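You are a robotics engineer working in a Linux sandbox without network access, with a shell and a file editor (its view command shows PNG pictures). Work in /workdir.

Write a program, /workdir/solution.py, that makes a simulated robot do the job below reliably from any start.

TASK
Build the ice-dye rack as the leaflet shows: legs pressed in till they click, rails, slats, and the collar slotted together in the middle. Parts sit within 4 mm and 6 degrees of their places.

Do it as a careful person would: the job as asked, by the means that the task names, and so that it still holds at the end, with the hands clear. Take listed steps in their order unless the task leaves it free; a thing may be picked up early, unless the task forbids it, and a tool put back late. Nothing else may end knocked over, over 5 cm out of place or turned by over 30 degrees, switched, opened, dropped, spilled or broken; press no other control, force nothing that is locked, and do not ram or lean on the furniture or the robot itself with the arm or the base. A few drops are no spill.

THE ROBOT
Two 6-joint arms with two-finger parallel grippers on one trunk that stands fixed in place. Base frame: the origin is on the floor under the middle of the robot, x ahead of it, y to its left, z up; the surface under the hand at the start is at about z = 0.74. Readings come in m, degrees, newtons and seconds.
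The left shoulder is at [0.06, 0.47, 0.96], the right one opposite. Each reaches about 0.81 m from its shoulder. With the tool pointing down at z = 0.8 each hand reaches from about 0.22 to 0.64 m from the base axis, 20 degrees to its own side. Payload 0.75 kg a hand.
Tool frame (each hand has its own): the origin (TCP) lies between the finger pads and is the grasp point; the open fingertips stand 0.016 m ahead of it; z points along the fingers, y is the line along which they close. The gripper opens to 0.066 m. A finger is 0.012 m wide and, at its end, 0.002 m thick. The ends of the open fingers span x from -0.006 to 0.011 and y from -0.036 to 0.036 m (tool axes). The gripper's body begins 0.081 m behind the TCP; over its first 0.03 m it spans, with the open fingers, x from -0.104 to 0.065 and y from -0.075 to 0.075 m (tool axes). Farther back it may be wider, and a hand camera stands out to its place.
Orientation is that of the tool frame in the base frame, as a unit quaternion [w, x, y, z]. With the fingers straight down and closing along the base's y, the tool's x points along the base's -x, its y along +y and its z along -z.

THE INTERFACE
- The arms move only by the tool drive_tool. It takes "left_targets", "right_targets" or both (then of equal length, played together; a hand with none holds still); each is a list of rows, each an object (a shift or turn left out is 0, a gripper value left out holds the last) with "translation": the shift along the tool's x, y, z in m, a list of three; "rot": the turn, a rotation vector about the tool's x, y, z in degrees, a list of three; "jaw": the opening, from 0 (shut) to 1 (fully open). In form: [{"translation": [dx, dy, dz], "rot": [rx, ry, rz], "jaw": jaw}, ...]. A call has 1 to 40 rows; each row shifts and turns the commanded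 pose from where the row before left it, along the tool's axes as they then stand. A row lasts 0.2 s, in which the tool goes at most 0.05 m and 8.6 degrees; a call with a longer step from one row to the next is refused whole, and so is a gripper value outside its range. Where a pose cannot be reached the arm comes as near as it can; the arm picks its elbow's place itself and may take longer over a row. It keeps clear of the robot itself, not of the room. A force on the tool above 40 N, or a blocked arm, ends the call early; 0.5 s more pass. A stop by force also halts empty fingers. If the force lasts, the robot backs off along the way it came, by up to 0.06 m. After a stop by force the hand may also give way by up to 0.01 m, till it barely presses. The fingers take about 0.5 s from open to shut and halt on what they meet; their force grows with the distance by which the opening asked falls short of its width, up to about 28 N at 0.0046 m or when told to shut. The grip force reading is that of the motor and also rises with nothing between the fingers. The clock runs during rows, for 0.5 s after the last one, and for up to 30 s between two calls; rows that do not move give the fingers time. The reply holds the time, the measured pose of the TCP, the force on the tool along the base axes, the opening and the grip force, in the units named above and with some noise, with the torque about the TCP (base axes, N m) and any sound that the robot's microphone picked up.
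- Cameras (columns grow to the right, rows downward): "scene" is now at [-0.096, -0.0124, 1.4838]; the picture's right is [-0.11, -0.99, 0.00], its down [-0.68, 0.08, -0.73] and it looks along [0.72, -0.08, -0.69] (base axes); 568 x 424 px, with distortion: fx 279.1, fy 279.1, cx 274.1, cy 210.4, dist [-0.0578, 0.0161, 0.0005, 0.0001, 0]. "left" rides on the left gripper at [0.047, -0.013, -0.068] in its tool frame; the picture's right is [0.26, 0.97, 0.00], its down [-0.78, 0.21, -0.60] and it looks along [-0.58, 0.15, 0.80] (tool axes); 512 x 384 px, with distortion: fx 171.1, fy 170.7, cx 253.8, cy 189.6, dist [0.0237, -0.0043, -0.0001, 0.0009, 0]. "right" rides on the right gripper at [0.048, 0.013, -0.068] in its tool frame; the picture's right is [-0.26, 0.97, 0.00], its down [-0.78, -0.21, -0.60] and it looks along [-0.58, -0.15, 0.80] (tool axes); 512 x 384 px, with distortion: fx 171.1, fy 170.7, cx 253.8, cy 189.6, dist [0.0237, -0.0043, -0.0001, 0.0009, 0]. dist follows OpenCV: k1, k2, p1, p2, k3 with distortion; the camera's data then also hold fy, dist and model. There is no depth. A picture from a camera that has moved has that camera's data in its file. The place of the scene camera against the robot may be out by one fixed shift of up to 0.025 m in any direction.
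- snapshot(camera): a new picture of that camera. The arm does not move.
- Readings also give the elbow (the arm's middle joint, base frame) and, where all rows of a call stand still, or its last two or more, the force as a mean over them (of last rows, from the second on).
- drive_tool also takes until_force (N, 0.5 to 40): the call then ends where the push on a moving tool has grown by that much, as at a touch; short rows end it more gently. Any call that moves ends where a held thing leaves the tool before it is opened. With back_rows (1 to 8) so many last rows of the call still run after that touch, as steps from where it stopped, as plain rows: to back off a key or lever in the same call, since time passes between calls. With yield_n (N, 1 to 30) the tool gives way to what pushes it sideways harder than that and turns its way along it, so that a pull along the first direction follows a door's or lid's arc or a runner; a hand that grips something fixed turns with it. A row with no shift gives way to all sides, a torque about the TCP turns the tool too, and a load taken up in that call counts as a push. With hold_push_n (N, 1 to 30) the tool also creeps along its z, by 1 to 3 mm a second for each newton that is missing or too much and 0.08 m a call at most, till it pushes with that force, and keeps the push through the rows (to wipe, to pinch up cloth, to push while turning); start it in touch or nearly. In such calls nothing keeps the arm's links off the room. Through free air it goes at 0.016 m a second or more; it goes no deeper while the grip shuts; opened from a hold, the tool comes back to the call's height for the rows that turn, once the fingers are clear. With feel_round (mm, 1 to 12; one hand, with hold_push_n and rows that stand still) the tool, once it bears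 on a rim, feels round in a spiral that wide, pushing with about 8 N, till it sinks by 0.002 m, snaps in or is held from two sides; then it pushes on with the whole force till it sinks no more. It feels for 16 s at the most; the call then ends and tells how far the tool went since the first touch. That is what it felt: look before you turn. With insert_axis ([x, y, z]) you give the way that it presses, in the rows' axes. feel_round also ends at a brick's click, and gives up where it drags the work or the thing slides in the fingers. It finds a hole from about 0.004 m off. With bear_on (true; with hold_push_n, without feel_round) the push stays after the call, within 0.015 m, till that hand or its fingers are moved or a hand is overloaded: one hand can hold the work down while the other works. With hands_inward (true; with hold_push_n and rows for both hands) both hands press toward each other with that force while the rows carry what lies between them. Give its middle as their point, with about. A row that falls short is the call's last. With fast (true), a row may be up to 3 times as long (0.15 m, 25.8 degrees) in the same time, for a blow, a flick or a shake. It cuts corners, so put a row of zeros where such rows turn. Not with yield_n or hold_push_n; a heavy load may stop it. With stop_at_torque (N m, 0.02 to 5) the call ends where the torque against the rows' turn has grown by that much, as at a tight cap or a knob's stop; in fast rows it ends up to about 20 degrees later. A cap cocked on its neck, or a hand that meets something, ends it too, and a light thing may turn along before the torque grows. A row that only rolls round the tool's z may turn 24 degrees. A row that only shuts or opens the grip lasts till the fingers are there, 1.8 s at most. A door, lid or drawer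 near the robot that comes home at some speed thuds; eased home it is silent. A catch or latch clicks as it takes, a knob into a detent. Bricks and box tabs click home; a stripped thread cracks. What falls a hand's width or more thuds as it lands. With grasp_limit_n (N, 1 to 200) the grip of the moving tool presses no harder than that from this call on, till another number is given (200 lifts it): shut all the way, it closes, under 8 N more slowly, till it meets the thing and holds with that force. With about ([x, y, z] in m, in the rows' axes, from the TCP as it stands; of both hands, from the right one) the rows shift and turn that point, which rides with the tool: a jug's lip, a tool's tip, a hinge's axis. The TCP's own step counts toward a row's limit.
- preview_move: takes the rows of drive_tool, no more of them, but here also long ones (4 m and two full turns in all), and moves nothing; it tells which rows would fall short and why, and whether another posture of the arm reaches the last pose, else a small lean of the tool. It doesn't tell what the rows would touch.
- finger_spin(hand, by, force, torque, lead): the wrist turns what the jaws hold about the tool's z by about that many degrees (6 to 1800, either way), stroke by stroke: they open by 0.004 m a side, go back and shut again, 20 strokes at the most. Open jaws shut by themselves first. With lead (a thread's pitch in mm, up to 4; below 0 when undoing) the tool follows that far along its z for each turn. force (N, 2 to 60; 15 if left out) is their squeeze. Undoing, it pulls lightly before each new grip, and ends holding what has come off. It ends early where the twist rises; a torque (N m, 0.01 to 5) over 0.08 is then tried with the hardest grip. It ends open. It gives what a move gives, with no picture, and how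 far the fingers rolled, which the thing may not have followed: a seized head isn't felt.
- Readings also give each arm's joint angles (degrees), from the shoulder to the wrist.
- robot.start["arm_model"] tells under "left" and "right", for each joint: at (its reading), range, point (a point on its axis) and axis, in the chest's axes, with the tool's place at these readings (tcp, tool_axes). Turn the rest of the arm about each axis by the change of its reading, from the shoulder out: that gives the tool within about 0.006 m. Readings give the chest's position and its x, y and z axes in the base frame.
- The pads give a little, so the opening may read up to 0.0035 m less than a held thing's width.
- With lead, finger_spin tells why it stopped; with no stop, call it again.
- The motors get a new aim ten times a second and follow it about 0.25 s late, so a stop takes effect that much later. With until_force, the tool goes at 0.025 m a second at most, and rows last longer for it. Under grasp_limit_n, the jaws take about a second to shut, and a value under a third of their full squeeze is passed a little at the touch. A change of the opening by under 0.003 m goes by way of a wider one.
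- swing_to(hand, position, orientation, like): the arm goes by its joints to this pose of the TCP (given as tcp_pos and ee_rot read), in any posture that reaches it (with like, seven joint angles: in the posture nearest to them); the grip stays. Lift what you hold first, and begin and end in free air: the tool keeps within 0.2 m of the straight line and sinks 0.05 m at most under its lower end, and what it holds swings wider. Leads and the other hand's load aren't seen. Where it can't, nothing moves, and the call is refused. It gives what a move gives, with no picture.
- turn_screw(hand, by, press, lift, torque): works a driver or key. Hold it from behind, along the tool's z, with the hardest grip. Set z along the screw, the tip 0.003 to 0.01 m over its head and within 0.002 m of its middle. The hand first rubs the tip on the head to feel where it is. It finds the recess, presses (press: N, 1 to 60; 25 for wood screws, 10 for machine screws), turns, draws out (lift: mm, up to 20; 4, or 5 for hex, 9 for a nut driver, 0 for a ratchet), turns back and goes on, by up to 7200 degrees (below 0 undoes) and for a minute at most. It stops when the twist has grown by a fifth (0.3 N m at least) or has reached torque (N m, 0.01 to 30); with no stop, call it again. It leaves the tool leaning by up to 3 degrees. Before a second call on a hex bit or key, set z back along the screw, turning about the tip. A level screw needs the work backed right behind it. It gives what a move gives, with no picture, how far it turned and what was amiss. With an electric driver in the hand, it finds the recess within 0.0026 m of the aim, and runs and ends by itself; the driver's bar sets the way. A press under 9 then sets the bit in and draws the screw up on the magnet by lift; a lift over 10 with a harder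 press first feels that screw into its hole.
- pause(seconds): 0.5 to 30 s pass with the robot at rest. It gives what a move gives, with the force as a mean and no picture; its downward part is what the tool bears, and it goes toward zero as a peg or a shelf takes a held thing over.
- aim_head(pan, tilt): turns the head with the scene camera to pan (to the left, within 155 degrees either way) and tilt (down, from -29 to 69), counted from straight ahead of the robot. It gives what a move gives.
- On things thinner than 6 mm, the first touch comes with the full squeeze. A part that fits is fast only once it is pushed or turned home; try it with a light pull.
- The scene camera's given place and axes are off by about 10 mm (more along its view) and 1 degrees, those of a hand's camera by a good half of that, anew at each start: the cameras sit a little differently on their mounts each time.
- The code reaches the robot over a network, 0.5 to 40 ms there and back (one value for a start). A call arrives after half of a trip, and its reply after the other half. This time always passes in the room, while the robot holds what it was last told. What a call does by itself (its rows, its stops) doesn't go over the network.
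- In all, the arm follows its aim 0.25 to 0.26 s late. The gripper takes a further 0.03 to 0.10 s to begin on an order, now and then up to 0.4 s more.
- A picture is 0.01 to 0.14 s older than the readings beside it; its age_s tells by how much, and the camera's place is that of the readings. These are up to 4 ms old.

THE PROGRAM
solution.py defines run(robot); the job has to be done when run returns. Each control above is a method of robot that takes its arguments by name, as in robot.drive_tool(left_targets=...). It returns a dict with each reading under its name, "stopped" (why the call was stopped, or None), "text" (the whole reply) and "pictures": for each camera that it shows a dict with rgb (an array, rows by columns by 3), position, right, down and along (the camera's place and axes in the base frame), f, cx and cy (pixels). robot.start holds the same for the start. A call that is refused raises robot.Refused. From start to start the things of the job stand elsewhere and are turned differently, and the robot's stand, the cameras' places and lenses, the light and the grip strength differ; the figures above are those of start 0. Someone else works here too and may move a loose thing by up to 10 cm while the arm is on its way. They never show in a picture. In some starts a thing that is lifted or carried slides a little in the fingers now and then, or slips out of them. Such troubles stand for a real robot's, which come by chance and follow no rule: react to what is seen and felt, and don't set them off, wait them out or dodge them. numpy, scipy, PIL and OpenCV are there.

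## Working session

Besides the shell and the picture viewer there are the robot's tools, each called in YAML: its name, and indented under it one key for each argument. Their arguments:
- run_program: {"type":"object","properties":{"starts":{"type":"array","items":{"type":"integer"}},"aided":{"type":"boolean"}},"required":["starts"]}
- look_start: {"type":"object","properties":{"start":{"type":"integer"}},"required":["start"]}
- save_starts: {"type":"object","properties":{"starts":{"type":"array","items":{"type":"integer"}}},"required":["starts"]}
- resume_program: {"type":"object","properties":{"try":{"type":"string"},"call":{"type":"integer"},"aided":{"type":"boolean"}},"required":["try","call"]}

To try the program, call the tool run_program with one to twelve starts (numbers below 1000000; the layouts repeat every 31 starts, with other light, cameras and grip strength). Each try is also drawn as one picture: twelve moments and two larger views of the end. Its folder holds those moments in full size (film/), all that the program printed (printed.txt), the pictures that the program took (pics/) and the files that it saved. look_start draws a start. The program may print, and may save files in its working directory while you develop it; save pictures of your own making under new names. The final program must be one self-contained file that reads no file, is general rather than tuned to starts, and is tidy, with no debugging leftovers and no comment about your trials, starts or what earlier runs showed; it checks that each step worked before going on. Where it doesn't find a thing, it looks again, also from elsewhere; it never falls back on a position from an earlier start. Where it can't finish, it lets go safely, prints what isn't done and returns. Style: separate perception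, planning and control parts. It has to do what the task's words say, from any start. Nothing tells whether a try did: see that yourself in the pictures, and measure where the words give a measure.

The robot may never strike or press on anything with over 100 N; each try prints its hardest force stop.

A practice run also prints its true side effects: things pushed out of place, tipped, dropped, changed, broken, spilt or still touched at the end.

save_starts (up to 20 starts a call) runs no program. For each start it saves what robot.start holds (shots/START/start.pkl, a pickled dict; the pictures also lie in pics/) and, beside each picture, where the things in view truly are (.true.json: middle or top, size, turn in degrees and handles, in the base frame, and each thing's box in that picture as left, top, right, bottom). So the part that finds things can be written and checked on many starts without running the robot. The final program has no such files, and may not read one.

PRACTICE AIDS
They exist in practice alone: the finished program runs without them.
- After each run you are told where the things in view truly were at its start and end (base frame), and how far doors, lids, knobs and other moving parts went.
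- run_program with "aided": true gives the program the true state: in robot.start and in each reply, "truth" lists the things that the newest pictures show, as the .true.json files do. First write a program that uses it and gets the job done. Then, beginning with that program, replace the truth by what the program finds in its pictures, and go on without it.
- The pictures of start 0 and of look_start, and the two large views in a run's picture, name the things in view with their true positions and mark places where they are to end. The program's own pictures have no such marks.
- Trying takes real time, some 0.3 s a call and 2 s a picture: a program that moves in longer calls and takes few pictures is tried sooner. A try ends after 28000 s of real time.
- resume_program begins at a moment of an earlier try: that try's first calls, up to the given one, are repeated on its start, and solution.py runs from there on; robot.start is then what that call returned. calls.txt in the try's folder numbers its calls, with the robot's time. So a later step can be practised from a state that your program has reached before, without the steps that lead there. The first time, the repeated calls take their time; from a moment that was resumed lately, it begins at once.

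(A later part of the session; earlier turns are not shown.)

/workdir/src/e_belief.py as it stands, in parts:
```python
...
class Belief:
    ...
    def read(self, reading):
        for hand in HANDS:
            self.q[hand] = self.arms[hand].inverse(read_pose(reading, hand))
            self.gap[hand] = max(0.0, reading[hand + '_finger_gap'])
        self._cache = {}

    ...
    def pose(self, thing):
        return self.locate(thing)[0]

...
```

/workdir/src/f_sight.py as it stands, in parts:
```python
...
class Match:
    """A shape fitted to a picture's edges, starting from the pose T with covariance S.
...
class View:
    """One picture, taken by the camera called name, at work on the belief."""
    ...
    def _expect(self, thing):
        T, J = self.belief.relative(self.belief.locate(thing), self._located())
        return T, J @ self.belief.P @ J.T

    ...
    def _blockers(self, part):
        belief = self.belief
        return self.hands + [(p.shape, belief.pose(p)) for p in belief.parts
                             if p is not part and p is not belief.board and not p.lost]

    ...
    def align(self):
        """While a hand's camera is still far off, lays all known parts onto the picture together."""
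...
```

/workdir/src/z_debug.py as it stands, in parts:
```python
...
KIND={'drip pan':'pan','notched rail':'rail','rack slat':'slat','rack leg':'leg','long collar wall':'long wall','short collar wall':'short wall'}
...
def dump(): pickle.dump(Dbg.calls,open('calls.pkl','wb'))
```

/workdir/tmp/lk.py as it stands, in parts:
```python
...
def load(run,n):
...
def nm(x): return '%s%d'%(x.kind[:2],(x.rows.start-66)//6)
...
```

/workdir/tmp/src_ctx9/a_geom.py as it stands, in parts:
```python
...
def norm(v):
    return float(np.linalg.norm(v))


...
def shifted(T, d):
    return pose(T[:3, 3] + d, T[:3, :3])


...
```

```bash
cd /workdir; cat src/d_view.py; cat tmp/lk.py; cat tmp/sum.sh tmp/seg.sh; ls runs | tail -15; du -sh runs; df -h . | tail -1
```

```text
# ======================================================================================
# Perception, part 1: one picture
# ======================================================================================
GAMMA = 2.2


def ramp(value, low, high):
    return np.clip((value - low) / (high - low), 0, 1)


def sample(image, uv):
    """Bilinear look-up of an image at pixel positions of any leading shape."""
    flat = np.asarray(uv, np.float32).reshape(-1, 2)
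    rows = -(-max(len(flat), 1) // 1024)
    grid = np.zeros((rows * 1024, 2), np.float32)
    grid[:len(flat)] = flat
    values = cv2.remap(image, grid.reshape(rows, 1024, 2), None, cv2.INTER_LINEAR, borderMode=cv2.BORDER_REPLICATE)
    return values.reshape((-1,) + image.shape[2:])[:len(flat)].reshape(np.shape(uv)[:-1] + image.shape[2:])


class Picture:
    """A camera picture with its lens, and maps of how well each pixel matches the parts' colours."""

    def __init__(self, data):
        self.rgb = np.asarray(data['rgb'], np.float32)
        self.height, self.width = self.rgb.shape[:2]
        self.focal = np.array([data['f'], data.get('fy', data['f'])])
        self.centre = np.array([data['cx'], data['cy']])
        self.dist = np.array(data.get('dist', np.zeros(5)), float)
        self.given = camera_pose(data)
        self.smooth = cv2.GaussianBlur(self.rgb, (0, 0), 0.6)
        self.light = cv2.GaussianBlur((self.rgb / 255) ** GAMMA, (0, 0), 0.6)
        self.maps, self.slopes = self._colour_maps(), {}

    def _colour_maps(self):
        logs = np.log(self.smooth + 10)
        coarse = logs[::4, ::4].reshape(-1, 3)
        tint = coarse - coarse[:, 1:2]
        plain = (coarse[:, 1] > math.log(70)) & (coarse.max(1) < math.log(255)) & (np.abs(tint).max(1) < 0.6)
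        plain &= (tint[:, 0] > -0.1) & (tint[:, 2] < 0.1)
        if plain.sum() > 200:
            warmth = tint[:, 0] - tint[:, 2]
            logs = logs - np.median(tint[plain & (warmth <= np.percentile(warmth[plain], 45))], 0).astype(np.float32)
        r, g, b = np.moveaxis(logs, 2, 0)
        self.level = np.ascontiguousarray((r + g + b) / 3)
        tinted = np.maximum(np.maximum(r, g), b) - np.minimum(np.minimum(r, g), b)
        self.neutral = ramp(tinted, 0.42, 0.2)
        return {'green': ramp(g - np.maximum(r, b), 0.08, 0.3) * ramp(b - r, 0.42, 0.25),
                'blue': ramp(b - np.maximum(r, g), 0.1, 0.4),
                'orange': ramp(r - g, 0.2, 0.45) * ramp(r - b, 0.4, 0.7),
                'grey': ramp(tinted, 0.24, 0.1)}

    def project(self, points):
        """Pixels of points given in the camera's frame."""
        xy = points[..., :2] / np.maximum(points[..., 2:], 1e-3)
        x, y = xy[..., 0], xy[..., 1]
        r2 = np.minimum(x * x + y * y, 4.0)
        k1, k2, p1, p2, k3 = self.dist
        radial = 1 + r2 * (k1 + r2 * (k2 + r2 * k3))
        bent = np.stack([x * radial + 2 * p1 * x * y + p2 * (r2 + 2 * x * x),
                         y * radial + 2 * p2 * x * y + p1 * (r2 + 2 * y * y)], -1)
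        return bent * self.focal + self.centre

    def rays(self, uv):
        """Directions in the camera's frame, with z = 1, through pixels."""
        points = np.concatenate([(uv - self.centre) / self.focal, np.ones(np.shape(uv)[:-1] + (1,))], -1)
        for _ in range(5):
            points[..., :2] += (uv - self.project(points)) / self.focal
        return points

    def inside(self, uv, margin=4):
        return ((uv[..., 0] > margin) & (uv[..., 0] < self.width - 1 - margin)
                & (uv[..., 1] > margin) & (uv[..., 1] < self.height - 1 - margin))

    def paint(self, mask, points):
        """Fills the outline of a convex solid whose corners are given in the camera's frame."""
        ahead = points[:, 2] > 0.005
        if ahead.any():
            front, back = points[ahead][:, None], points[~ahead][None]
            cuts = front + (back - front) * (front[..., 2:] - 0.005) / (front[..., 2:] - back[..., 2:])
            uv = self.project(np.vstack([points[ahead], cuts.reshape(-1, 3)]))
            cv2.fillConvexPoly(mask, cv2.convexHull(np.round(uv.clip(-8000, 8000) * 4).astype(np.int32)), 1, cv2.LINE_8, 2)

    def slope(self, colour, blur):
        """A saturated gradient field that points into things of that colour (or toward the brighter side)."""
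        key = (colour if colour in self.maps else 'level', blur)
        if key not in self.slopes:
            soft = cv2.GaussianBlur(self.maps.get(colour, self.level), (0, 0), blur)
            field = np.dstack([cv2.Sobel(soft, cv2.CV_32F, *order, scale=1 / 8) for order in ((1, 0), (0, 1))])
            knee = (0.12 if colour in self.maps else 0.07) / math.hypot(blur, 0.9)
            self.slopes[key] = field / (np.linalg.norm(field, axis=2, keepdims=True) + np.float32(knee))
        return self.slopes[key]


class Edges:
    """The edge samples of one shape as a picture should show them."""

    def __init__(self, picture, shape, T, blockers=(), cover=None, spacing=1.5):
        """T is the shape's pose in the camera's frame; blockers are (shape, pose) pairs; cover masks the fingers."""
        self.picture, self.shape = picture, shape
        eye = inv(T)[:3, 3]
        table = shape.outline(eye)
        points = apply(T, table[:, :3])
        uv = picture.project(points)
        step = picture.project(points + table[:, 3:6] @ T[:3, :3].T) - uv
        length = np.linalg.norm(step, axis=1)
        normal = unit(step)[:, ::-1] * (1, -1)

        def across(vectors):
            return ((picture.project(points + 0.1 * vectors @ T[:3, :3].T) - uv) * normal).sum(1) * 10

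        normal *= np.where(across(table[:, 6:9] * MM) > 0, -1, 1)[:, None]
        rim, near, far = table[:, 9] > 0, np.abs(across(table[:, 11:14])), np.abs(across(table[:, 14:17]))
        keep = (points[:, 2] > 0.02) & (rim | (np.minimum(near, far) > 2.5))
        ticks = np.floor(np.cumsum(np.where(keep, np.minimum(length, spacing), 0)) / spacing + 0.5)
        keep &= np.diff(ticks, prepend=0) > 0
        keep[keep] = ~shape.hides(eye, table[keep, :3])
        self.possible = int((keep & rim).sum())
        keep &= picture.inside(uv)
        if cover is not None:
            keep[keep] = ~cover[uv[keep, 1].astype(int), uv[keep, 0].astype(int)]
        for other, placed in blockers:
            if keep.any():
                back = inv(placed)
                keep[keep] = ~other.hides(back[:3, 3], apply(back, points[keep]))
        self.local, self.uv, self.normal, self.rim = table[keep, :3], uv[keep], normal[keep], rim[keep]
        self.weight = table[keep, 10] * np.maximum(length[keep], spacing) / 1.5
        self.count = len(self.uv)

    def subset(self, rows):
        part = copy.copy(self)
        for name in ('local', 'uv', 'normal', 'rim', 'weight'):
            setattr(part, name, getattr(self, name)[rows])
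        part.count = len(part.uv)
        return part

    def search(self, reach):
        """For each sample, the offset along its normal to the best edge within reach pixels, and its quality."""
        picture, colour = self.picture, self.shape.colour
        steps = np.arange(-2 * reach - 5, 2 * reach + 6) * 0.5
        line = self.uv[:, None] + self.normal[:, None] * steps[:, None]
        side = self.normal[:, None, ::-1] * (0.8, -0.8)
        profile = (sample(picture.smooth, line - side) + sample(picture.smooth, line + side)) / 2
        change = profile[:, 2:] - profile[:, :-2]
        strength = np.linalg.norm(change, axis=2)[:, 3:-3]
        left, here, right = strength[:, :-2], strength[:, 1:-1], strength[:, 2:]
        noise = 2.0 + 0.02 * profile[:, 5:-5].mean(2)
        quality = here ** 2 / (here ** 2 + noise ** 2 * 2) * (here >= left) * (here > right)
        rim = self.rim[:, None]
        if colour in picture.maps:
            member = sample(picture.maps[colour], line)
            a, b = np.maximum(member[:, 1:-9], member[:, :-10]), member[:, 10:]
            quality *= np.where(rim, a * (1 - 0.7 * b), 0.6 * a * b)
        elif colour == 'dark':
            contrast = np.log((profile[:, :-10].mean(2) + 10) / (profile[:, 10:].mean(2) + 10))
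            quality *= np.where(rim, ramp(contrast, -0.05, -0.4), 0.3 * ramp(np.abs(contrast), 0.5, 0.3))
        else:
            quality *= (change.sum(2)[:, 4:-4] < 0) * sample(picture.neutral, line)[:, 3:-7]
        offsets = steps[5:-5]
        best = (quality * np.exp(-0.5 * (offsets / (0.8 * reach)) ** 2)).argmax(1)
        rows = np.arange(self.count)
        return self.pinpoint(offsets[best]), quality[rows, best]

    def pinpoint(self, offsets):
        """Refines edge offsets in linear light, where blur doesn't favour the brighter side."""
        steps = np.arange(-5, 6) * 0.5
        line = self.uv[:, None] + self.normal[:, None] * (offsets[:, None] + steps)[..., None]
        side = self.normal[:, None, ::-1] * (0.8, -0.8)
        profile = sample(self.picture.light, line - side) + sample(self.picture.light, line + side)
        change = profile[:, 2:] - profile[:, :-2]
        rise = (change * unit(change[:, 3:6].sum(1))[:, None]).sum(2)
        peak = rise[:, 2:-2].argmax(1) + 2
        rows = np.arange(self.count)
        l, c, r = rise[rows, peak - 2], rise[rows, peak], rise[rows, peak + 2]
        return offsets + steps[peak + 1] + (0.5 * (l - r) / np.minimum(l - 2 * c + r, -1e-6)).clip(-0.5, 0.5)

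    def gradient(self, points):
        """How each sample's offset along its normal changes with its position in the camera's frame."""
        pull = self.normal * self.picture.focal / points[:, 2:]
        return np.c_[pull, -(pull * points[:, :2]).sum(1) / points[:, 2]]

    def agreement(self, uv, blur):
        """Per sample, how well the picture shows its edge at the pixels uv (any number of trials)."""
        along = -(sample(self.picture.slope(self.shape.colour, blur), uv) * self.normal.astype(np.float32)).sum(-1)
        return np.where(self.rim, -along if self.shape.colour == 'dark' else along, 0) * self.picture.inside(uv, 1)


def square_root(covariance):
    values, vectors = np.linalg.eigh(covariance)
    return vectors * np.sqrt(values.clip(0, None))


def image_motion(picture, camera, points, pivot):
    """Pixel motion (N, 2, 6) of points (camera frame) per nudge about pivot, given in the camera's parent frame."""
    depth = points[:, 2]
    rows = np.zeros((len(points), 2, 3))
    rows[:, 0, 0], rows[:, 1, 1] = picture.focal[0] / depth, picture.focal[1] / depth
    rows[:, :, 2] = -picture.focal * points[:, :2] / depth[:, None] ** 2
    rows = rows @ camera[:3, :3].T
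    return np.concatenate([rows, cross((apply(camera, points) - pivot)[:, None], rows)], 2)


def best_overlay(edge_sets, motions, root, rng, trials=1500):
    """The likeliest displacement (a draw from root @ normal) that lays the silhouettes onto the picture's edges."""
    total = sum(e.rim.sum() for e in edge_sets)
    picks = [np.flatnonzero(e.rim)[::max(1, round(min(total / 260, e.rim.sum() / 25)))] for e in edge_sets]
    modes = [m[p] @ root for m, p in zip(motions, picks)]
    stacked = np.concatenate(modes).reshape(-1, root.shape[1])
    if len(stacked) < 16:
        return np.zeros(len(root))
    _, size, basis = np.linalg.svd(stacked / math.sqrt(len(stacked) / 2), full_matrices=False)
    if size[0] < 0.8:
        return np.zeros(len(root))
    modes = [(m @ basis.T).astype(np.float32) for m in modes]
    parts = [e.subset(p) for e, p in zip(edge_sets, picks)]
    worth = sum(e.weight.clip(0, 1).sum() for e in parts)
    draws = rng.normal(size=(int(trials * min(1, size[0] * size[1] / 30 + 0.15)), len(size))) * 1.3
    draws[:, 3:] *= 0.3
    draws[0] = 0
    for blur, spread in ((3.0, 2.0), (2.0, 1.2), (1.2, 0.6), (1.0, 0.3), (0.8, 0)):
        score = -0.004 * (draws ** 2).sum(1)
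        for e, m in zip(parts, modes):
            uv = e.uv.astype(np.float32) + (draws.astype(np.float32) @ m.reshape(-1, len(size)).T).reshape(len(draws), -1, 2)
            score += e.agreement(uv, blur) @ e.weight.clip(0, 1) / worth
        best = draws[np.argsort(-score)[:int(4 + 10 * spread)]]
        noise = rng.normal(size=(300 // len(best), len(best), len(size))) * np.minimum(spread / (size + 1e-9), 0.6)
        noise[0] = 0
        draws = (best + noise).reshape(-1, len(size))
    return root @ basis.T @ best[0]
# usage: lk.py RUNDIR N [N...]  replays looks and draws overlays.  env: S scale, BOX=x0,y0,x1,y1, PRE=1 (before update), G gamma, RAW=1
exec(open('/workdir/tmp/off.py').read())
def load(run,n):
    start=pickle.load(open(f'/workdir/runs/{run}/looks/start.pkl','rb'))
    st,camera,data,idx,search,truth=pickle.load(open(f'/workdir/runs/{run}/looks/{n:03d}.pkl','rb'))
    b=Belief(start); e,P,parts,q,gap,seen=st
    b.errors,b.P,b.q,b.gap,b.seen_at=e,P,q,gap,seen
    for p,d in zip(b.parts,parts):
        d=dict(d); d['parent']=b.parts[d['parent']] if isinstance(d['parent'],int) else d['parent']
        if d['seat']:
            s=Seat.__new__(Seat); vars(s).update(d['seat']); d['seat']=s
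        vars(p).update(d)
    b._cache={}
    data=dict(data,rgb=cv2.imdecode(data['rgb'],1))
    return b,camera,data,[b.parts[i] for i in idx],search,truth
def nm(x): return '%s%d'%(x.kind[:2],(x.rows.start-66)//6)
def replay(run,n):
    b,camera,data,parts,search,truth=load(run,n)
    v=View(b,camera,data)
    if not os.environ.get('PRE'):
        if camera in HANDS: v.align()
        v.track(parts)
        for k in search: v.detect(k)
    return b,v,truth
if __name__=='__main__' and sys.argv[0].endswith('lk.py'):
    ims=[]; box=os.environ.get('BOX'); box=box and [int(x) for x in box.split(',')]
    for n in map(int,sys.argv[2:]):
        b,v,truth=replay(sys.argv[1],n)
        print(n,v.name,' '.join('%s:%.2f/%.1f%s'%(nm(p),m.score,m.seen,'' if m.good else '!') for p,m in v.matches.items()))
        S=int(os.environ.get('S',2)); G=float(os.environ.get('G',1))
        if os.environ.get('RAW'): ims.append(draw(v.picture,[],flip=v.name!='scene',scale=S,box=box,gamma=G))
        ims.append(overlay(v,S,box,G))
    grid(ims,int(os.environ.get('C',2)))
#!/bin/bash
# short log of a run: sum.sh RUN [from_t] [to_t]
awk -v a=${2:-0} -v b=${3:-99999} '$1>=a && $1<=b' /workdir/runs/$1/debug.txt | grep -E "> move|DESC|ACCEPT|STOPPED|take = False|> (search|rethink|confirm|reseat|review|put_down|hand_over|drag_pan|recover|unclick|let_go)|'pop'|CAP" | sed -E 's/\[site[^]]*\]//g; s/ lean / /g; s/ open [0-9]+ c[0-9.]+\]//g; s/^ *([0-9]+)\.[0-9] +[0-9]+ +/\1 /; s/> move plan/MOVE/; s/DESCENDED/D/' | cut -c1-110
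#!/bin/bash
awk -v a=$2 -v b=$3 '$1>=a && $1<=b' /workdir/runs/$1/debug.txt | sed -E 's/^ *([0-9.]+) +[0-9]+ +/\1 /; s/ +/ /g; s/\[ /[/g' | cut -c1-${4:-130}
018_start44
019_start39
020_start39
021_start31
021_start33
021_start42
021_start50
022_start63
022_start65
022_start67
022_start82
022_start87
022_start88
022_start90
022_start92
3.8G	runs
/dev/vda        252G  5.4G   76G   7% /
```

```bash
cd /workdir; tmp/sum.sh 022_start67 0 330 | head -50; grep -n "look 2[4-9] \|look 3[0-9] " runs/022_start67/debug.txt | cut -c1-200; S=2 RAW=1 timeout 100 python tmp/lk.py 022_start67 26 28
```

```text
43 > search
43 MOVE c0.3 le19 r -30 -> r -30 seat(leg 105 68)
71 D True h -0.8 beside 0.4 ['snap']
75 ACCEPT? le19 [ 0.1  0.1 -0. ] 0.2 mm 0.1 deg
75 MOVE c1.3 le17 r -45 -> r -45 seat(leg 105 -68)
106 D True h 0.2 beside 0.7 ['snap']
110 ACCEPT? le17 [ 0.1 -0.   0.1] 0.2 mm 0.1 deg
110 MOVE c4.5 le18 r -15 HANDOVER -> l 45 seat(leg -105 68)
126 > hand_over le18 plan c3.9 le18 r -15 HANDOVER -> l 45 seat(leg -105 68)
160 D True h 0.9 beside 1.5 ['snap']
165 ACCEPT? le18 [-0.1 -0.   0.1] 0.1 mm 0.1 deg
165 MOVE c0.0 le20 r 0 -> r 0 seat(leg -105 -68)
175 < take = False
175 > search
181 MOVE c0.1 le20 r -15 -> r -15 seat(leg -105 -68)
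185 < take = False
185 > search
192 MOVE c0.1 le20 r 15 -> r 15 seat(leg -105 -68)
198 < take = False
198 > search
204 MOVE c0.3 le20 r 30 -> r 30 seat(leg -105 -68)
208 < take = False
208 > search
214 MOVE c0.3 le20 r 0 -> r 0 seat(leg -105 -68)
222 < take = False
222 > search
228 MOVE c0.4 le20 r -15 -> r -15 seat(leg -105 -68)
232 < take = False
232 > search
238 MOVE c0.4 le20 r 15 -> r 15 seat(leg -105 -68)
245 < take = False
245 > search
252 MOVE c0.4 le20 r -30 -> r -30 seat(leg -105 -68)
262 < take = False
262 > search
270 MOVE c0.6 le20 r 30 -> r 30 seat(leg -105 -68)
274 < take = False
274 > search
282 MOVE c0.6 le20 r 0 -> r 0 seat(leg -105 -68)
306 D True h 1.0 beside 0.8 ['snap']
310 ACCEPT? le20 [ 0.1 -0.   0.1] 0.1 mm 0.2 deg
310 > review 3
319 MOVE c3.0 ra2 l 30 HANDOVER -> r -30 seat(rail 0 -68)
114: 151.9   40     look 24 left pa1:0.88/0.7 d[ 0.3 -0.2  0.3] [-0. -0. -0.] lo5:0.91/0.7 d[ 0.1 -0.2  0.5] [-0.2 -0.   0.1] lo4:0.70/0.1
131: 165.0   41     look 25 left pa1:0.81/0.6 d[-0.3  0.   0.3] [-0.1  0.1 -0.2] le18:0.87/0.7 d[-0.6  0.3  0.6] [-0.1  0.1 -0.2] lo5:0.90/0.7 lo4:0.83/1.0
138: 172.7   41    look 26 right le20:0.49/1.0 bad d[-0.1  0.7 -0.4] [-0.   0.1  0.2] pa1:0.58/0.6 d[ 0.2 -0.7  0.4] [-0.1  0.   0.2] lo5:0.93/0.9 le19:0.89/0.8 sh8:0.51/0.4 bad
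139: 174.2   41    look 27 right le20:0.46/1.0 LOST d[ 0.  -0.3 -0.5] [0. 0. 0.] pa1:0.54/0.3 d[-0.  -0.6 -0.4] [0.  0.  0.1] lo5:0.87/0.7 le17:0.86/0.8 sh8:0.67/0.1
143: 177.8   42   look 28 right bo0:0.85/0.5 d[ 0.1 -0.9 -0.4] [ 0.1 -0.1  0. ] pa1:0.66/0.4 d[ 0.3 -1.1 -0.4] [ 0.1 -0.1 -0. ] lo4:0.92/0.5 lo5:0.93/0.9 sh8:0.91/0.6 le19:0.87/0.8 le20:0.47/1.0 LOST
144: 181.3   43   look 29 scene bo0:0.83/0.9 pa1:0.69/0.9 ra2:0.83/1.0 ra3:0.84/1.0 lo4:0.93/1.0 lo5:0.91/1.0 sh7:0.88/1.0 sh8:0.92/1.0 sl10:0.95/1.0 sl11:0.95/1.0 sl12:0.95/1.0 sl13:0.95/1.0 sl14:0.9
149: 185.2   43    look 30 right le20:0.50/1.0 LOST d[0.4 0.5 0.5] [-0.1  0.1 -0.1] pa1:0.63/0.6 d[0.4 0.7 0.7] [-0.1  0.1 -0.1] lo5:0.89/1.0 le19:0.85/0.7 sh8:0.86/0.2
153: 188.7   44   look 31 right bo0:0.85/0.5 d[ 0.8 -0.4  0. ] [0.  0.  0.1] pa1:0.66/0.4 d[ 0.8 -0.5  0.1] [0.  0.  0.1] lo4:0.91/0.5 lo5:0.92/0.9 sh8:0.93/0.6 le19:0.87/0.8 le20:0.49/1.0 LOST
154: 192.2   44   look 32 scene bo0:0.78/0.9 pa1:0.69/0.9 ra2:0.84/1.0 ra3:0.84/1.0 lo4:0.93/1.0 lo5:0.90/1.0 sh7:0.86/1.0 sh8:0.93/1.0 sl10:0.95/1.0 sl11:0.95/1.0 sl12:0.95/1.0 sl13:0.95/1.0 sl14:0.9
158: 196.0   45    look 33 right le20:0.55/1.0 bad d[ 0.6  0.8 -0.4] [ 0.1 -0.2 -0. ] pa1:0.76/0.7 d[ 0.6  0.9 -1. ] [-0.  -0.2 -0. ] lo5:0.92/0.6 le18:0.85/0.8 le17:0.89/0.8 sh8:0.90/0.5
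159: 197.5   45    look 34 right le20:0.38/1.0 LOST d[ 0.1  0.1 -0.1] [ 0.   0.1 -0. ] pa1:0.71/0.4 d[0.1 0.2 0.2] [ 0.   0.1 -0. ] lo5:0.91/0.3 sh8:0.90/0.1
163: 201.3   46   look 35 right bo0:0.85/0.5 d[ 0.5 -0.9  1.1] [-0.1  0.   0.1] pa1:0.66/0.5 d[ 0.4 -1.   1.1] [-0.1  0.   0.1] lo4:0.91/0.5 lo5:0.93/0.9 sh8:0.90/0.6 le19:0.85/0.8 le20:0.53/1.0 LOST
164: 204.8   46   look 36 scene bo0:0.80/0.9 pa1:0.70/0.9 ra2:0.82/1.0 ra3:0.84/1.0 lo4:0.94/1.0 lo5:0.90/1.0 sh7:0.84/1.0 sh8:0.92/1.0 sl10:0.95/1.0 sl11:0.95/1.0 sl12:0.95/1.0 sl13:0.95/1.0 sl14:0.9
168: 208.5   47    look 37 right le20:0.33/1.0 LOST d[ 0.4  0.4 -0.6] [ 0.1 -0.2 -0. ] pa1:0.81/0.4 d[ 0.7  0.6 -1. ] [ 0.1 -0.2  0. ] lo5:0.84/0.7 le18:0.84/0.7 sh8:0.87/0.3
172: 211.4   47   look 38 right bo0:0.85/0.5 d[-0.4  0.4  0.8] [-0.2 -0.1 -0.1] pa1:0.66/0.5 d[-0.4  0.3  0.9] [-0.2 -0.1 -0.1] lo4:0.91/0.6 lo5:0.94/0.9 sh8:0.92/0.6 le19:0.86/0.8 le20:0.53/1.0 LOST
174: 214.9   48   look 39 scene bo0:0.79/0.9 pa1:0.71/0.9 ra2:0.82/1.0 ra3:0.84/1.0 lo4:0.94/1.0 lo5:0.90/1.0 sh7:0.83/1.0 sh8:0.93/1.0 sl10:0.95/1.0 sl11:0.95/1.0 sl12:0.95/1.0 sl13:0.95/1.0 sl14:0.9
26 right le20:0.49/1.0! pa1:0.58/0.6 lo5:0.93/0.9 le19:0.89/0.8 sh8:0.51/0.4!
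28 right bo0:0.85/0.5 pa1:0.66/0.4 lo4:0.92/0.5 lo5:0.93/0.9 sh8:0.91/0.6 le19:0.87/0.8 le20:0.47/1.0!
```

View /workdir/tmp/a.png

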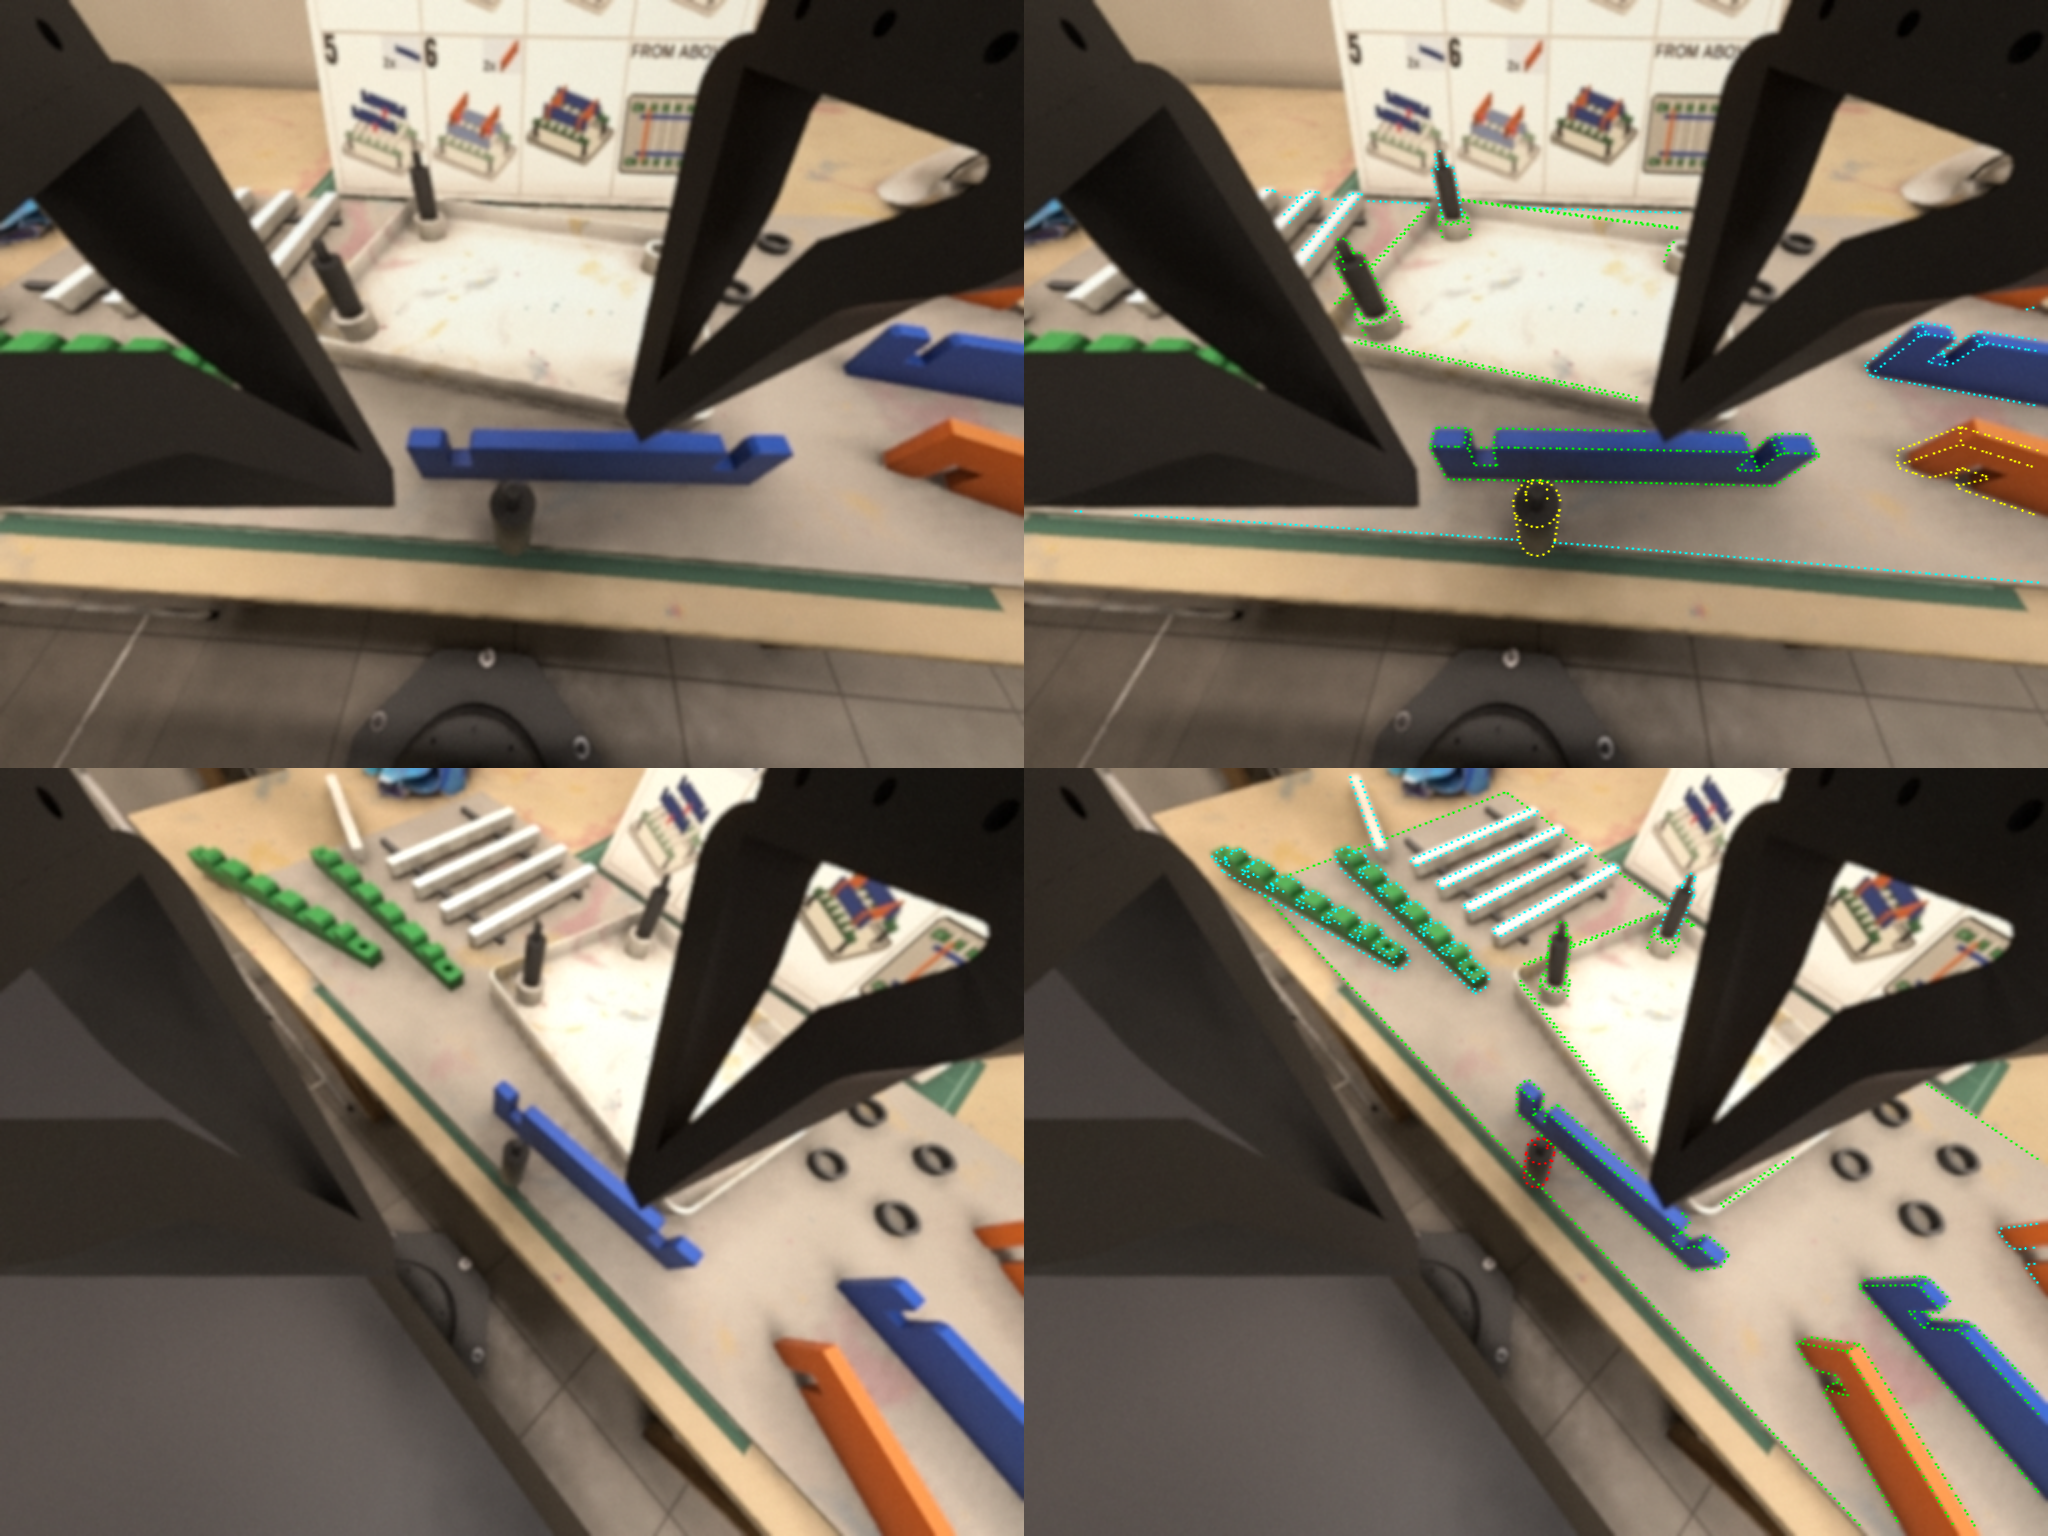

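```bash
cd /workdir; cat tmp/w1.py; cat tmp/w2.py | head -40; cat tmp/off.py
```

```text
# statistics of narrow and wide matches against the truth. usage: w1.py OUT RUN...
import sys
exec(open('/workdir/tmp/lk.py').read().split("if __name__")[0])
rows=[]
def terr(b,T,kind,truth,off):
    c=[norm(T[:3,3]-off-t['centre']) for t in truth if KIND.get(t['name'])==kind]
    return min(c)*1000 if c else np.nan
for run in sys.argv[2:]:
    for f in sorted(glob.glob(f'/workdir/runs/{run}/looks/[0-9]*.pkl')):
        n=int(f[-7:-4])
        b,camera,data,parts,search,truth=load(run,n)
        if camera=='scene' or n<9 or truth is None: continue
        truth=truth['things'] if isinstance(truth,dict) else truth
        v=View(b,camera,data); v.align()
        ds=[b.pose(p)[:3,3]-t['centre'] for t in truth if t['name'] in KIND for p in b.parts if p.kind==KIND[t['name']] and not p.lost]
        ds=[d for d in ds if norm(d)<0.02]
        if len(ds)<2: continue
        off=np.median(ds,0)
        for part in parts:
            if part is b.board or not part.sightings or not v._near(part) or (part.parent==camera and part.kind=='slat'): continue
            T,S=v._expect(part); m=Match(v,part.shape,T,S,v._blockers(part))
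            if m.size<12: continue
            r=dict(run=run,n=n,name=nm(part),kind=part.kind,state='held' if part.parent in HANDS else 'seat' if part.seat else 'loose',e0=terr(b,T,part.kind,truth,off),
                   s=m.score,seen=m.seen,size=m.size,good=m.good,passable=m.passable,bal=getattr(m,'balance',0),sur=getattr(m,'surprise',0),e1=terr(b,m.pose,part.kind,truth,off))
            if not m.good or m.surprise>5.5:
                w=Match(v,part.shape,T,S+b.wander(part),v._blockers(part))
                r.update(ws=w.score,wgood=w.good,wbal=getattr(w,'balance',0),wsur=getattr(w,'surprise',0),e2=terr(b,w.pose,part.kind,truth,off),jump=norm(w.pose[:3,3]-T[:3,3])*1000,
                         turn=norm(difference(w.pose,T)[3:])/DEG,taken=bool(w.good and w.score>m.score+(-0.05 if m.good else 0.12*m.passable)))
            rows.append(r)
            if m.good and m.surprise<5.5: v._accept(part,m)
pickle.dump(rows,open(sys.argv[1],'wb'))
import pickle,numpy as np,collections
rows=pickle.load(open('tmp/w1a.pkl','rb'))+pickle.load(open('tmp/w1b.pkl','rb'))
print(len(rows))
T=[r for r in rows if r.get('taken')]
for k in ('pan','slat','leg','rail','long wall','short wall'):
    own=[r for r in T if r['kind']==k]
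    print('==',k,len([r for r in rows if r['kind']==k]),'wide taken',len(own))
    helps=[r for r in own if r['e2']<r['e0']-1.5]; hurts=[r for r in own if r['e2']>r['e0']+2.5]
    for nm,L in (('helps',helps),('hurts',hurts)):
        print(nm,len(L),' '.join('%s/%.2f/%.2f/%.0f>%.0f'%(r['state'][:2],r['ws'],r['seen'],r['e0'],r['e2']) for r in sorted(L,key=lambda r:r['ws']))[:1500])
print('--- narrow accepted that hurt; truly moved ones')
for k in ('pan','slat','leg','rail','long wall','short wall'):
    own=[r for r in rows if r['kind']==k and not r.get('taken') and r['passable']]
    hurts=[r for r in own if r['e1']>r['e0']+2]
    print(k,len(own),'hurts',len(hurts),' '.join('%s/%.2f%s/%.2f/%.0f>%.0f/s%.0f'%(r['state'][:2],r['s'],'' if r['good'] else '!',r['seen'],r['e0'],r['e1'],r['sur']) for r in sorted(hurts,key=lambda r:r['s']))[:900])
for k in ('pan','slat','rail','long wall','short wall'):
    ok=[r for r in rows if r['kind']==k and r['e0']<2.5 and r['seen']>0.45 and r['state']!='held']
    print(k,'right pose, seen>.45:',len(ok),'not passable',sum(not r['passable'] for r in ok),'score pct',np.percentile([r['s'] for r in ok],[0.5,2,5,20,50]).round(2))
import os; os.environ['OMP_NUM_THREADS']=os.environ['OPENBLAS_NUM_THREADS']='1'
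import resource; resource.setrlimit(resource.RLIMIT_DATA,(1400<<20,1400<<20))
import sys,pickle,json,time,glob
for f in sorted(glob.glob('/workdir/src/[a-w]_*.py')): exec(compile(open(f).read(),f,'exec'))
np.set_printoptions(precision=2,suppress=True,linewidth=200)
KIND={'drip pan':'pan','notched rail':'rail','rack slat':'slat','rack leg':'leg','long collar wall':'long wall','short collar wall':'short wall'}
def draw(pic,items,flip=True,scale=2,box=None,gamma=1.0):
    im=cv2.resize((255*(pic.rgb/255)**gamma).astype(np.uint8)[:,:,::-1],None,fx=scale,fy=scale,interpolation=cv2.INTER_CUBIC).copy()
    for uv,col in items:
        for u in uv: cv2.circle(im,(int(round((u[0]+0.5)*scale*16-8)),int(round((u[1]+0.5)*scale*16-8))),10,col,-1,cv2.LINE_AA,4)
    if box: im=im[box[1]*scale:box[3]*scale,box[0]*scale:box[2]*scale]
    return im[::-1,::-1].copy() if flip else im
def grid(ims,cols,out='/workdir/tmp/a.png'):
    ims=list(ims); h=max(i.shape[0] for i in ims); w=max(i.shape[1] for i in ims)
    ims=[np.pad(i,((0,h-i.shape[0]),(0,w-i.shape[1]),(0,0))) for i in ims]
    while len(ims)%cols: ims.append(ims[0]*0)
    cv2.imwrite(out,np.vstack([np.hstack(ims[i:i+cols]) for i in range(0,len(ims),cols)]))
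def overlay(v,scale=2,box=None,gamma=1.0):
    it=[]
    for p in v.belief.parts:
        if p.local is None: continue
        e=Edges(v.picture,p.shape,v.inward@v.belief.pose(p),v.in_front(p.shape,v.belief.pose(p),v._blockers(p)),v.cover,spacing=3)
        m=v.matches.get(p); it.append((e.uv,(0,0,255) if p.lost else (0,255,0) if m and m.good else (0,255,255) if m else (255,255,0)))
    return draw(v.picture,it,flip=v.name!='scene',scale=scale,box=box,gamma=gamma)
def compare(b,truth):
    """errors of the belief against truth (mm), and the truth things that are missed"""
    out=[];missed=[];used=set()
    pairs=np.array([b.pose(p)[:3,3]-t['centre'] for t in truth if t['name'] in KIND for p in b.parts if p.kind==KIND[t['name']] and not p.lost] or [np.zeros(3)])
    votes=(np.linalg.norm(pairs[:,None,:2]-pairs[None,:,:2],axis=2)<0.012)*(np.linalg.norm(pairs[:,:2],axis=1)<0.07)[:,None]
    off=pairs[votes[votes.sum(1).argmax()]].mean(0) if votes.any() else np.zeros(3)
    for t in truth:
        if t['name'] not in KIND: continue
        c=[(norm(b.pose(p)[:2,3]-off[:2]-t['centre'][:2]),i,p) for i,p in enumerate(b.parts) if p.kind==KIND[t['name']] and not p.lost and i not in used]
        if not c or min(c)[0]>0.035: missed.append((KIND[t['name']],t['centre'][:2],t['tilt'])); continue
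        _,i,p=min(c); used.add(i); T=b.pose(p); tilt=math.degrees(math.acos(np.clip(T[2,2],-1,1)))
        out.append((p,(T[:3,3]-t['centre']-off)*1000,0 if p.kind=='slat' else tilt-t['tilt']))
    false=[(p.kind,b.pose(p)[:3,3].round(3).tolist()) for i,p in enumerate(b.parts) if i and not p.lost and i not in used]
    compare.off=off
    return out,missed,false
```

```bash
cd /workdir; cat > tmp/w4.py <<'E'
# real vs decoy scores of loose parts in close hand views
import sys
exec(open('/workdir/tmp/lk.py').read().split("if __name__")[0])
rows=[]; rng=np.random.default_rng(0)
def terr(b,T,kind,truth,off):
    c=[norm(T[:3,3]-off-t['centre']) for t in truth if KIND.get(t['name'])==kind]
    return min(c)*1000 if c else np.nan
for run in sys.argv[2:]:
    for f in sorted(glob.glob(f'/workdir/runs/{run}/looks/[0-9]*.pkl')):
        n=int(f[-7:-4])
        b,camera,data,parts,search,truth=load(run,n)
        if camera=='scene' or n<9 or truth is None: continue
        truth=truth['things'] if isinstance(truth,dict) else truth
        loose=[p for p in parts[:8] if p.kind not in('pan','board') and p.parent is None and p.sightings and p.local is not None]
        if not loose: continue
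        v=View(b,camera,data); v.align()
        ds=[b.pose(p)[:3,3]-t['centre'] for t in truth if t['name'] in KIND for p in b.parts if p.kind==KIND[t['name']] and not p.lost]
        ds=[d for d in ds if norm(d)<0.02]
        if len(ds)<2: continue
        off=np.median(ds,0)
        for part in loose:
            T,S=v._expect(part)
            if norm(T[:3,3]-v.camera[:3,3])>0.2+part.shape.radius: continue
            for decoy in (0,1,1):
                a=rng.uniform(0,7); T1=shifted(T,np.array([math.cos(a),math.sin(a),0])*rng.uniform(0.012,0.06)*decoy)
                m=Match(v,part.shape,T1,S,v._blockers(part))
                if m.size<12 or m.seen<0.45: continue
                rows.append(dict(run=run,n=n,name=nm(part),kind=part.kind,up=T[2,2]>0.9,decoy=decoy,e0=terr(b,T1,part.kind,truth,off),e1=terr(b,m.pose,part.kind,truth,off),s=m.score,seen=m.seen,good=m.good,passable=m.passable,bal=getattr(m,'balance',0),sur=getattr(m,'surprise',0)))
pickle.dump(rows,open(sys.argv[1],'wb'))
E
(timeout 550 python tmp/w4.py tmp/w4a.pkl 022_start67 022_start82 022_start87 022_start88 021_start31 021_start33 &
timeout 550 python tmp/w4.py tmp/w4b.pkl 022_start90 022_start92 022_start63 022_start65 021_start42 021_start50; wait)
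cat > tmp/w5.py <<'E'
import pickle,numpy as np
rows=pickle.load(open('tmp/w4a.pkl','rb'))+pickle.load(open('tmp/w4b.pkl','rb'))
for k in ('leg','slat','rail','long wall','short wall'):
    ok=[r for r in rows if r['kind']==k and not r['decoy'] and r['e0']<3]
    bad=[r for r in rows if r['kind']==k and r['e0']>9]
    print('==',k,len(ok),'score pct',np.percentile([r['s'] for r in ok],[0,1,5,20,50]).round(2),'not passable',sum(not r['passable'] for r in ok),'| gone',len(bad),np.percentile([r['s'] for r in bad],[50,80,95,99,100]).round(2),'passable',sum(r['passable'] for r in bad))
    print('  low real:',' '.join('%.2f/b%.2f/s%.1f'%(r['s'],r['bal'],r['sur']) for r in sorted(ok,key=lambda r:r['s']) if not r['passable'])[:900])
    print('  top gone:',' '.join('%.2f/b%.2f/s%.1f/%.0f'%(r['s'],r['bal'],r['sur'],r['e0']) for r in sorted(bad,key=lambda r:-r['s'])[:16]))
E
python tmp/w5.py
```

```text
== leg 143 score pct [0.33 0.37 0.44 0.67 0.79] not passable 9 | gone 313 [0.02 0.11 0.23 0.41 0.83] passable 2
  low real: 0.33/b0.33/s1.5 0.36/b0.35/s1.3 0.38/b0.15/s0.5 0.38/b0.36/s0.4 0.41/b0.42/s0.4 0.43/b0.12/s1.4 0.46/b0.19/s0.9 0.47/b0.10/s0.6 0.50/b0.10/s0.5
  top gone: 0.83/b0.84/s5.3/12 0.51/b0.25/s6.7/12 0.49/b0.26/s2.4/17 0.42/b0.08/s5.5/15 0.39/b0.30/s2.8/19 0.38/b0.07/s4.7/23 0.29/b0.19/s3.7/38 0.29/b0.29/s2.0/13 0.27/b0.13/s2.6/51 0.27/b0.10/s1.7/38 0.27/b0.23/s0.8/49 0.27/b0.12/s2.4/14 0.27/b0.25/s2.6/30 0.26/b0.14/s1.1/21 0.25/b0.13/s5.7/20 0.24/b0.25/s5.5/45
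== slat 443 score pct [0.29 0.78 0.92 0.97 0.98] not passable 2 | gone 932 [0.16 0.48 0.95 0.98 0.99] passable 173
  low real: 0.29/b0.30/s1.4 0.46/b0.22/s3.6
  top gone: 0.99/b1.00/s2.6/15 0.99/b1.00/s3.0/16 0.99/b1.00/s1.9/16 0.99/b1.00/s2.5/10 0.99/b1.00/s3.7/23 0.99/b1.00/s3.3/24 0.99/b1.00/s2.6/19 0.98/b1.00/s3.2/19 0.98/b1.00/s3.5/24 0.98/b1.00/s2.0/10 0.98/b1.00/s3.6/21 0.98/b1.00/s2.9/22 0.98/b1.00/s3.5/27 0.98/b1.00/s2.4/12 0.98/b1.00/s3.2/18 0.98/b1.00/s3.2/21
== rail 133 score pct [0.7  0.7  0.75 0.8  0.84] not passable 0 | gone 277 [0.01 0.1  0.47 0.66 0.77] passable 7
  low real: 
  top gone: 0.77/b0.49/s5.9/42 0.77/b0.43/s2.2/49 0.66/b0.38/s3.8/38 0.65/b0.16/s3.0/27 0.57/b0.30/s3.8/17 0.57/b0.31/s1.6/13 0.57/b0.42/s4.0/13 0.53/b0.21/s5.8/15 0.52/b0.08/s7.5/30 0.50/b0.11/s2.9/26 0.48/b0.44/s3.3/57 0.48/b0.22/s1.0/20 0.47/b0.28/s5.1/21 0.47/b0.12/s5.3/41 0.47/b0.09/s4.8/34 0.46/b0.39/s3.8/47
== long wall 217 score pct [0.33 0.8  0.83 0.88 0.91] not passable 1 | gone 621 [0.02 0.1  0.5  0.68 0.77] passable 8
  low real: 0.33/b0.27/s1.4
  top gone: 0.77/b0.51/s2.6/28 0.73/b0.18/s0.6/28 0.73/b0.10/s6.6/21 0.71/b0.27/s3.9/28 0.69/b0.34/s0.7/26 0.68/b0.23/s0.6/33 0.68/b0.25/s6.1/33 0.67/b0.13/s3.7/55 0.67/b0.08/s4.4/47 0.64/b0.45/s2.0/30 0.64/b0.07/s3.2/12 0.64/b0.07/s4.0/42 0.64/b0.09/s2.0/22 0.62/b0.13/s1.6/25 0.62/b0.17/s3.7/20 0.60/b0.11/s0.3/56
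== short wall 113 score pct [0.37 0.46 0.74 0.83 0.91] not passable 3 | gone 295 [0.   0.08 0.58 0.82 0.95] passable 7
  low real: 0.37/b0.31/s1.0 0.44/b0.39/s1.5 0.58/b0.53/s3.7
  top gone: 0.95/b0.91/s3.0/13 0.92/b0.26/s7.6/31 0.86/b0.23/s1.2/48 0.82/b0.25/s1.1/36 0.82/b0.48/s6.1/16 0.79/b0.16/s2.7/24 0.79/b0.32/s2.4/30 0.70/b0.14/s5.9/34 0.67/b0.22/s0.6/58 0.63/b0.15/s2.4/42 0.62/b0.36/s3.8/18 0.61/b0.28/s3.4/27 0.61/b0.09/s2.9/37 0.59/b0.12/s5.1/29 0.59/b0.37/s6.4/18 0.57/b0.09/s1.0/14
```

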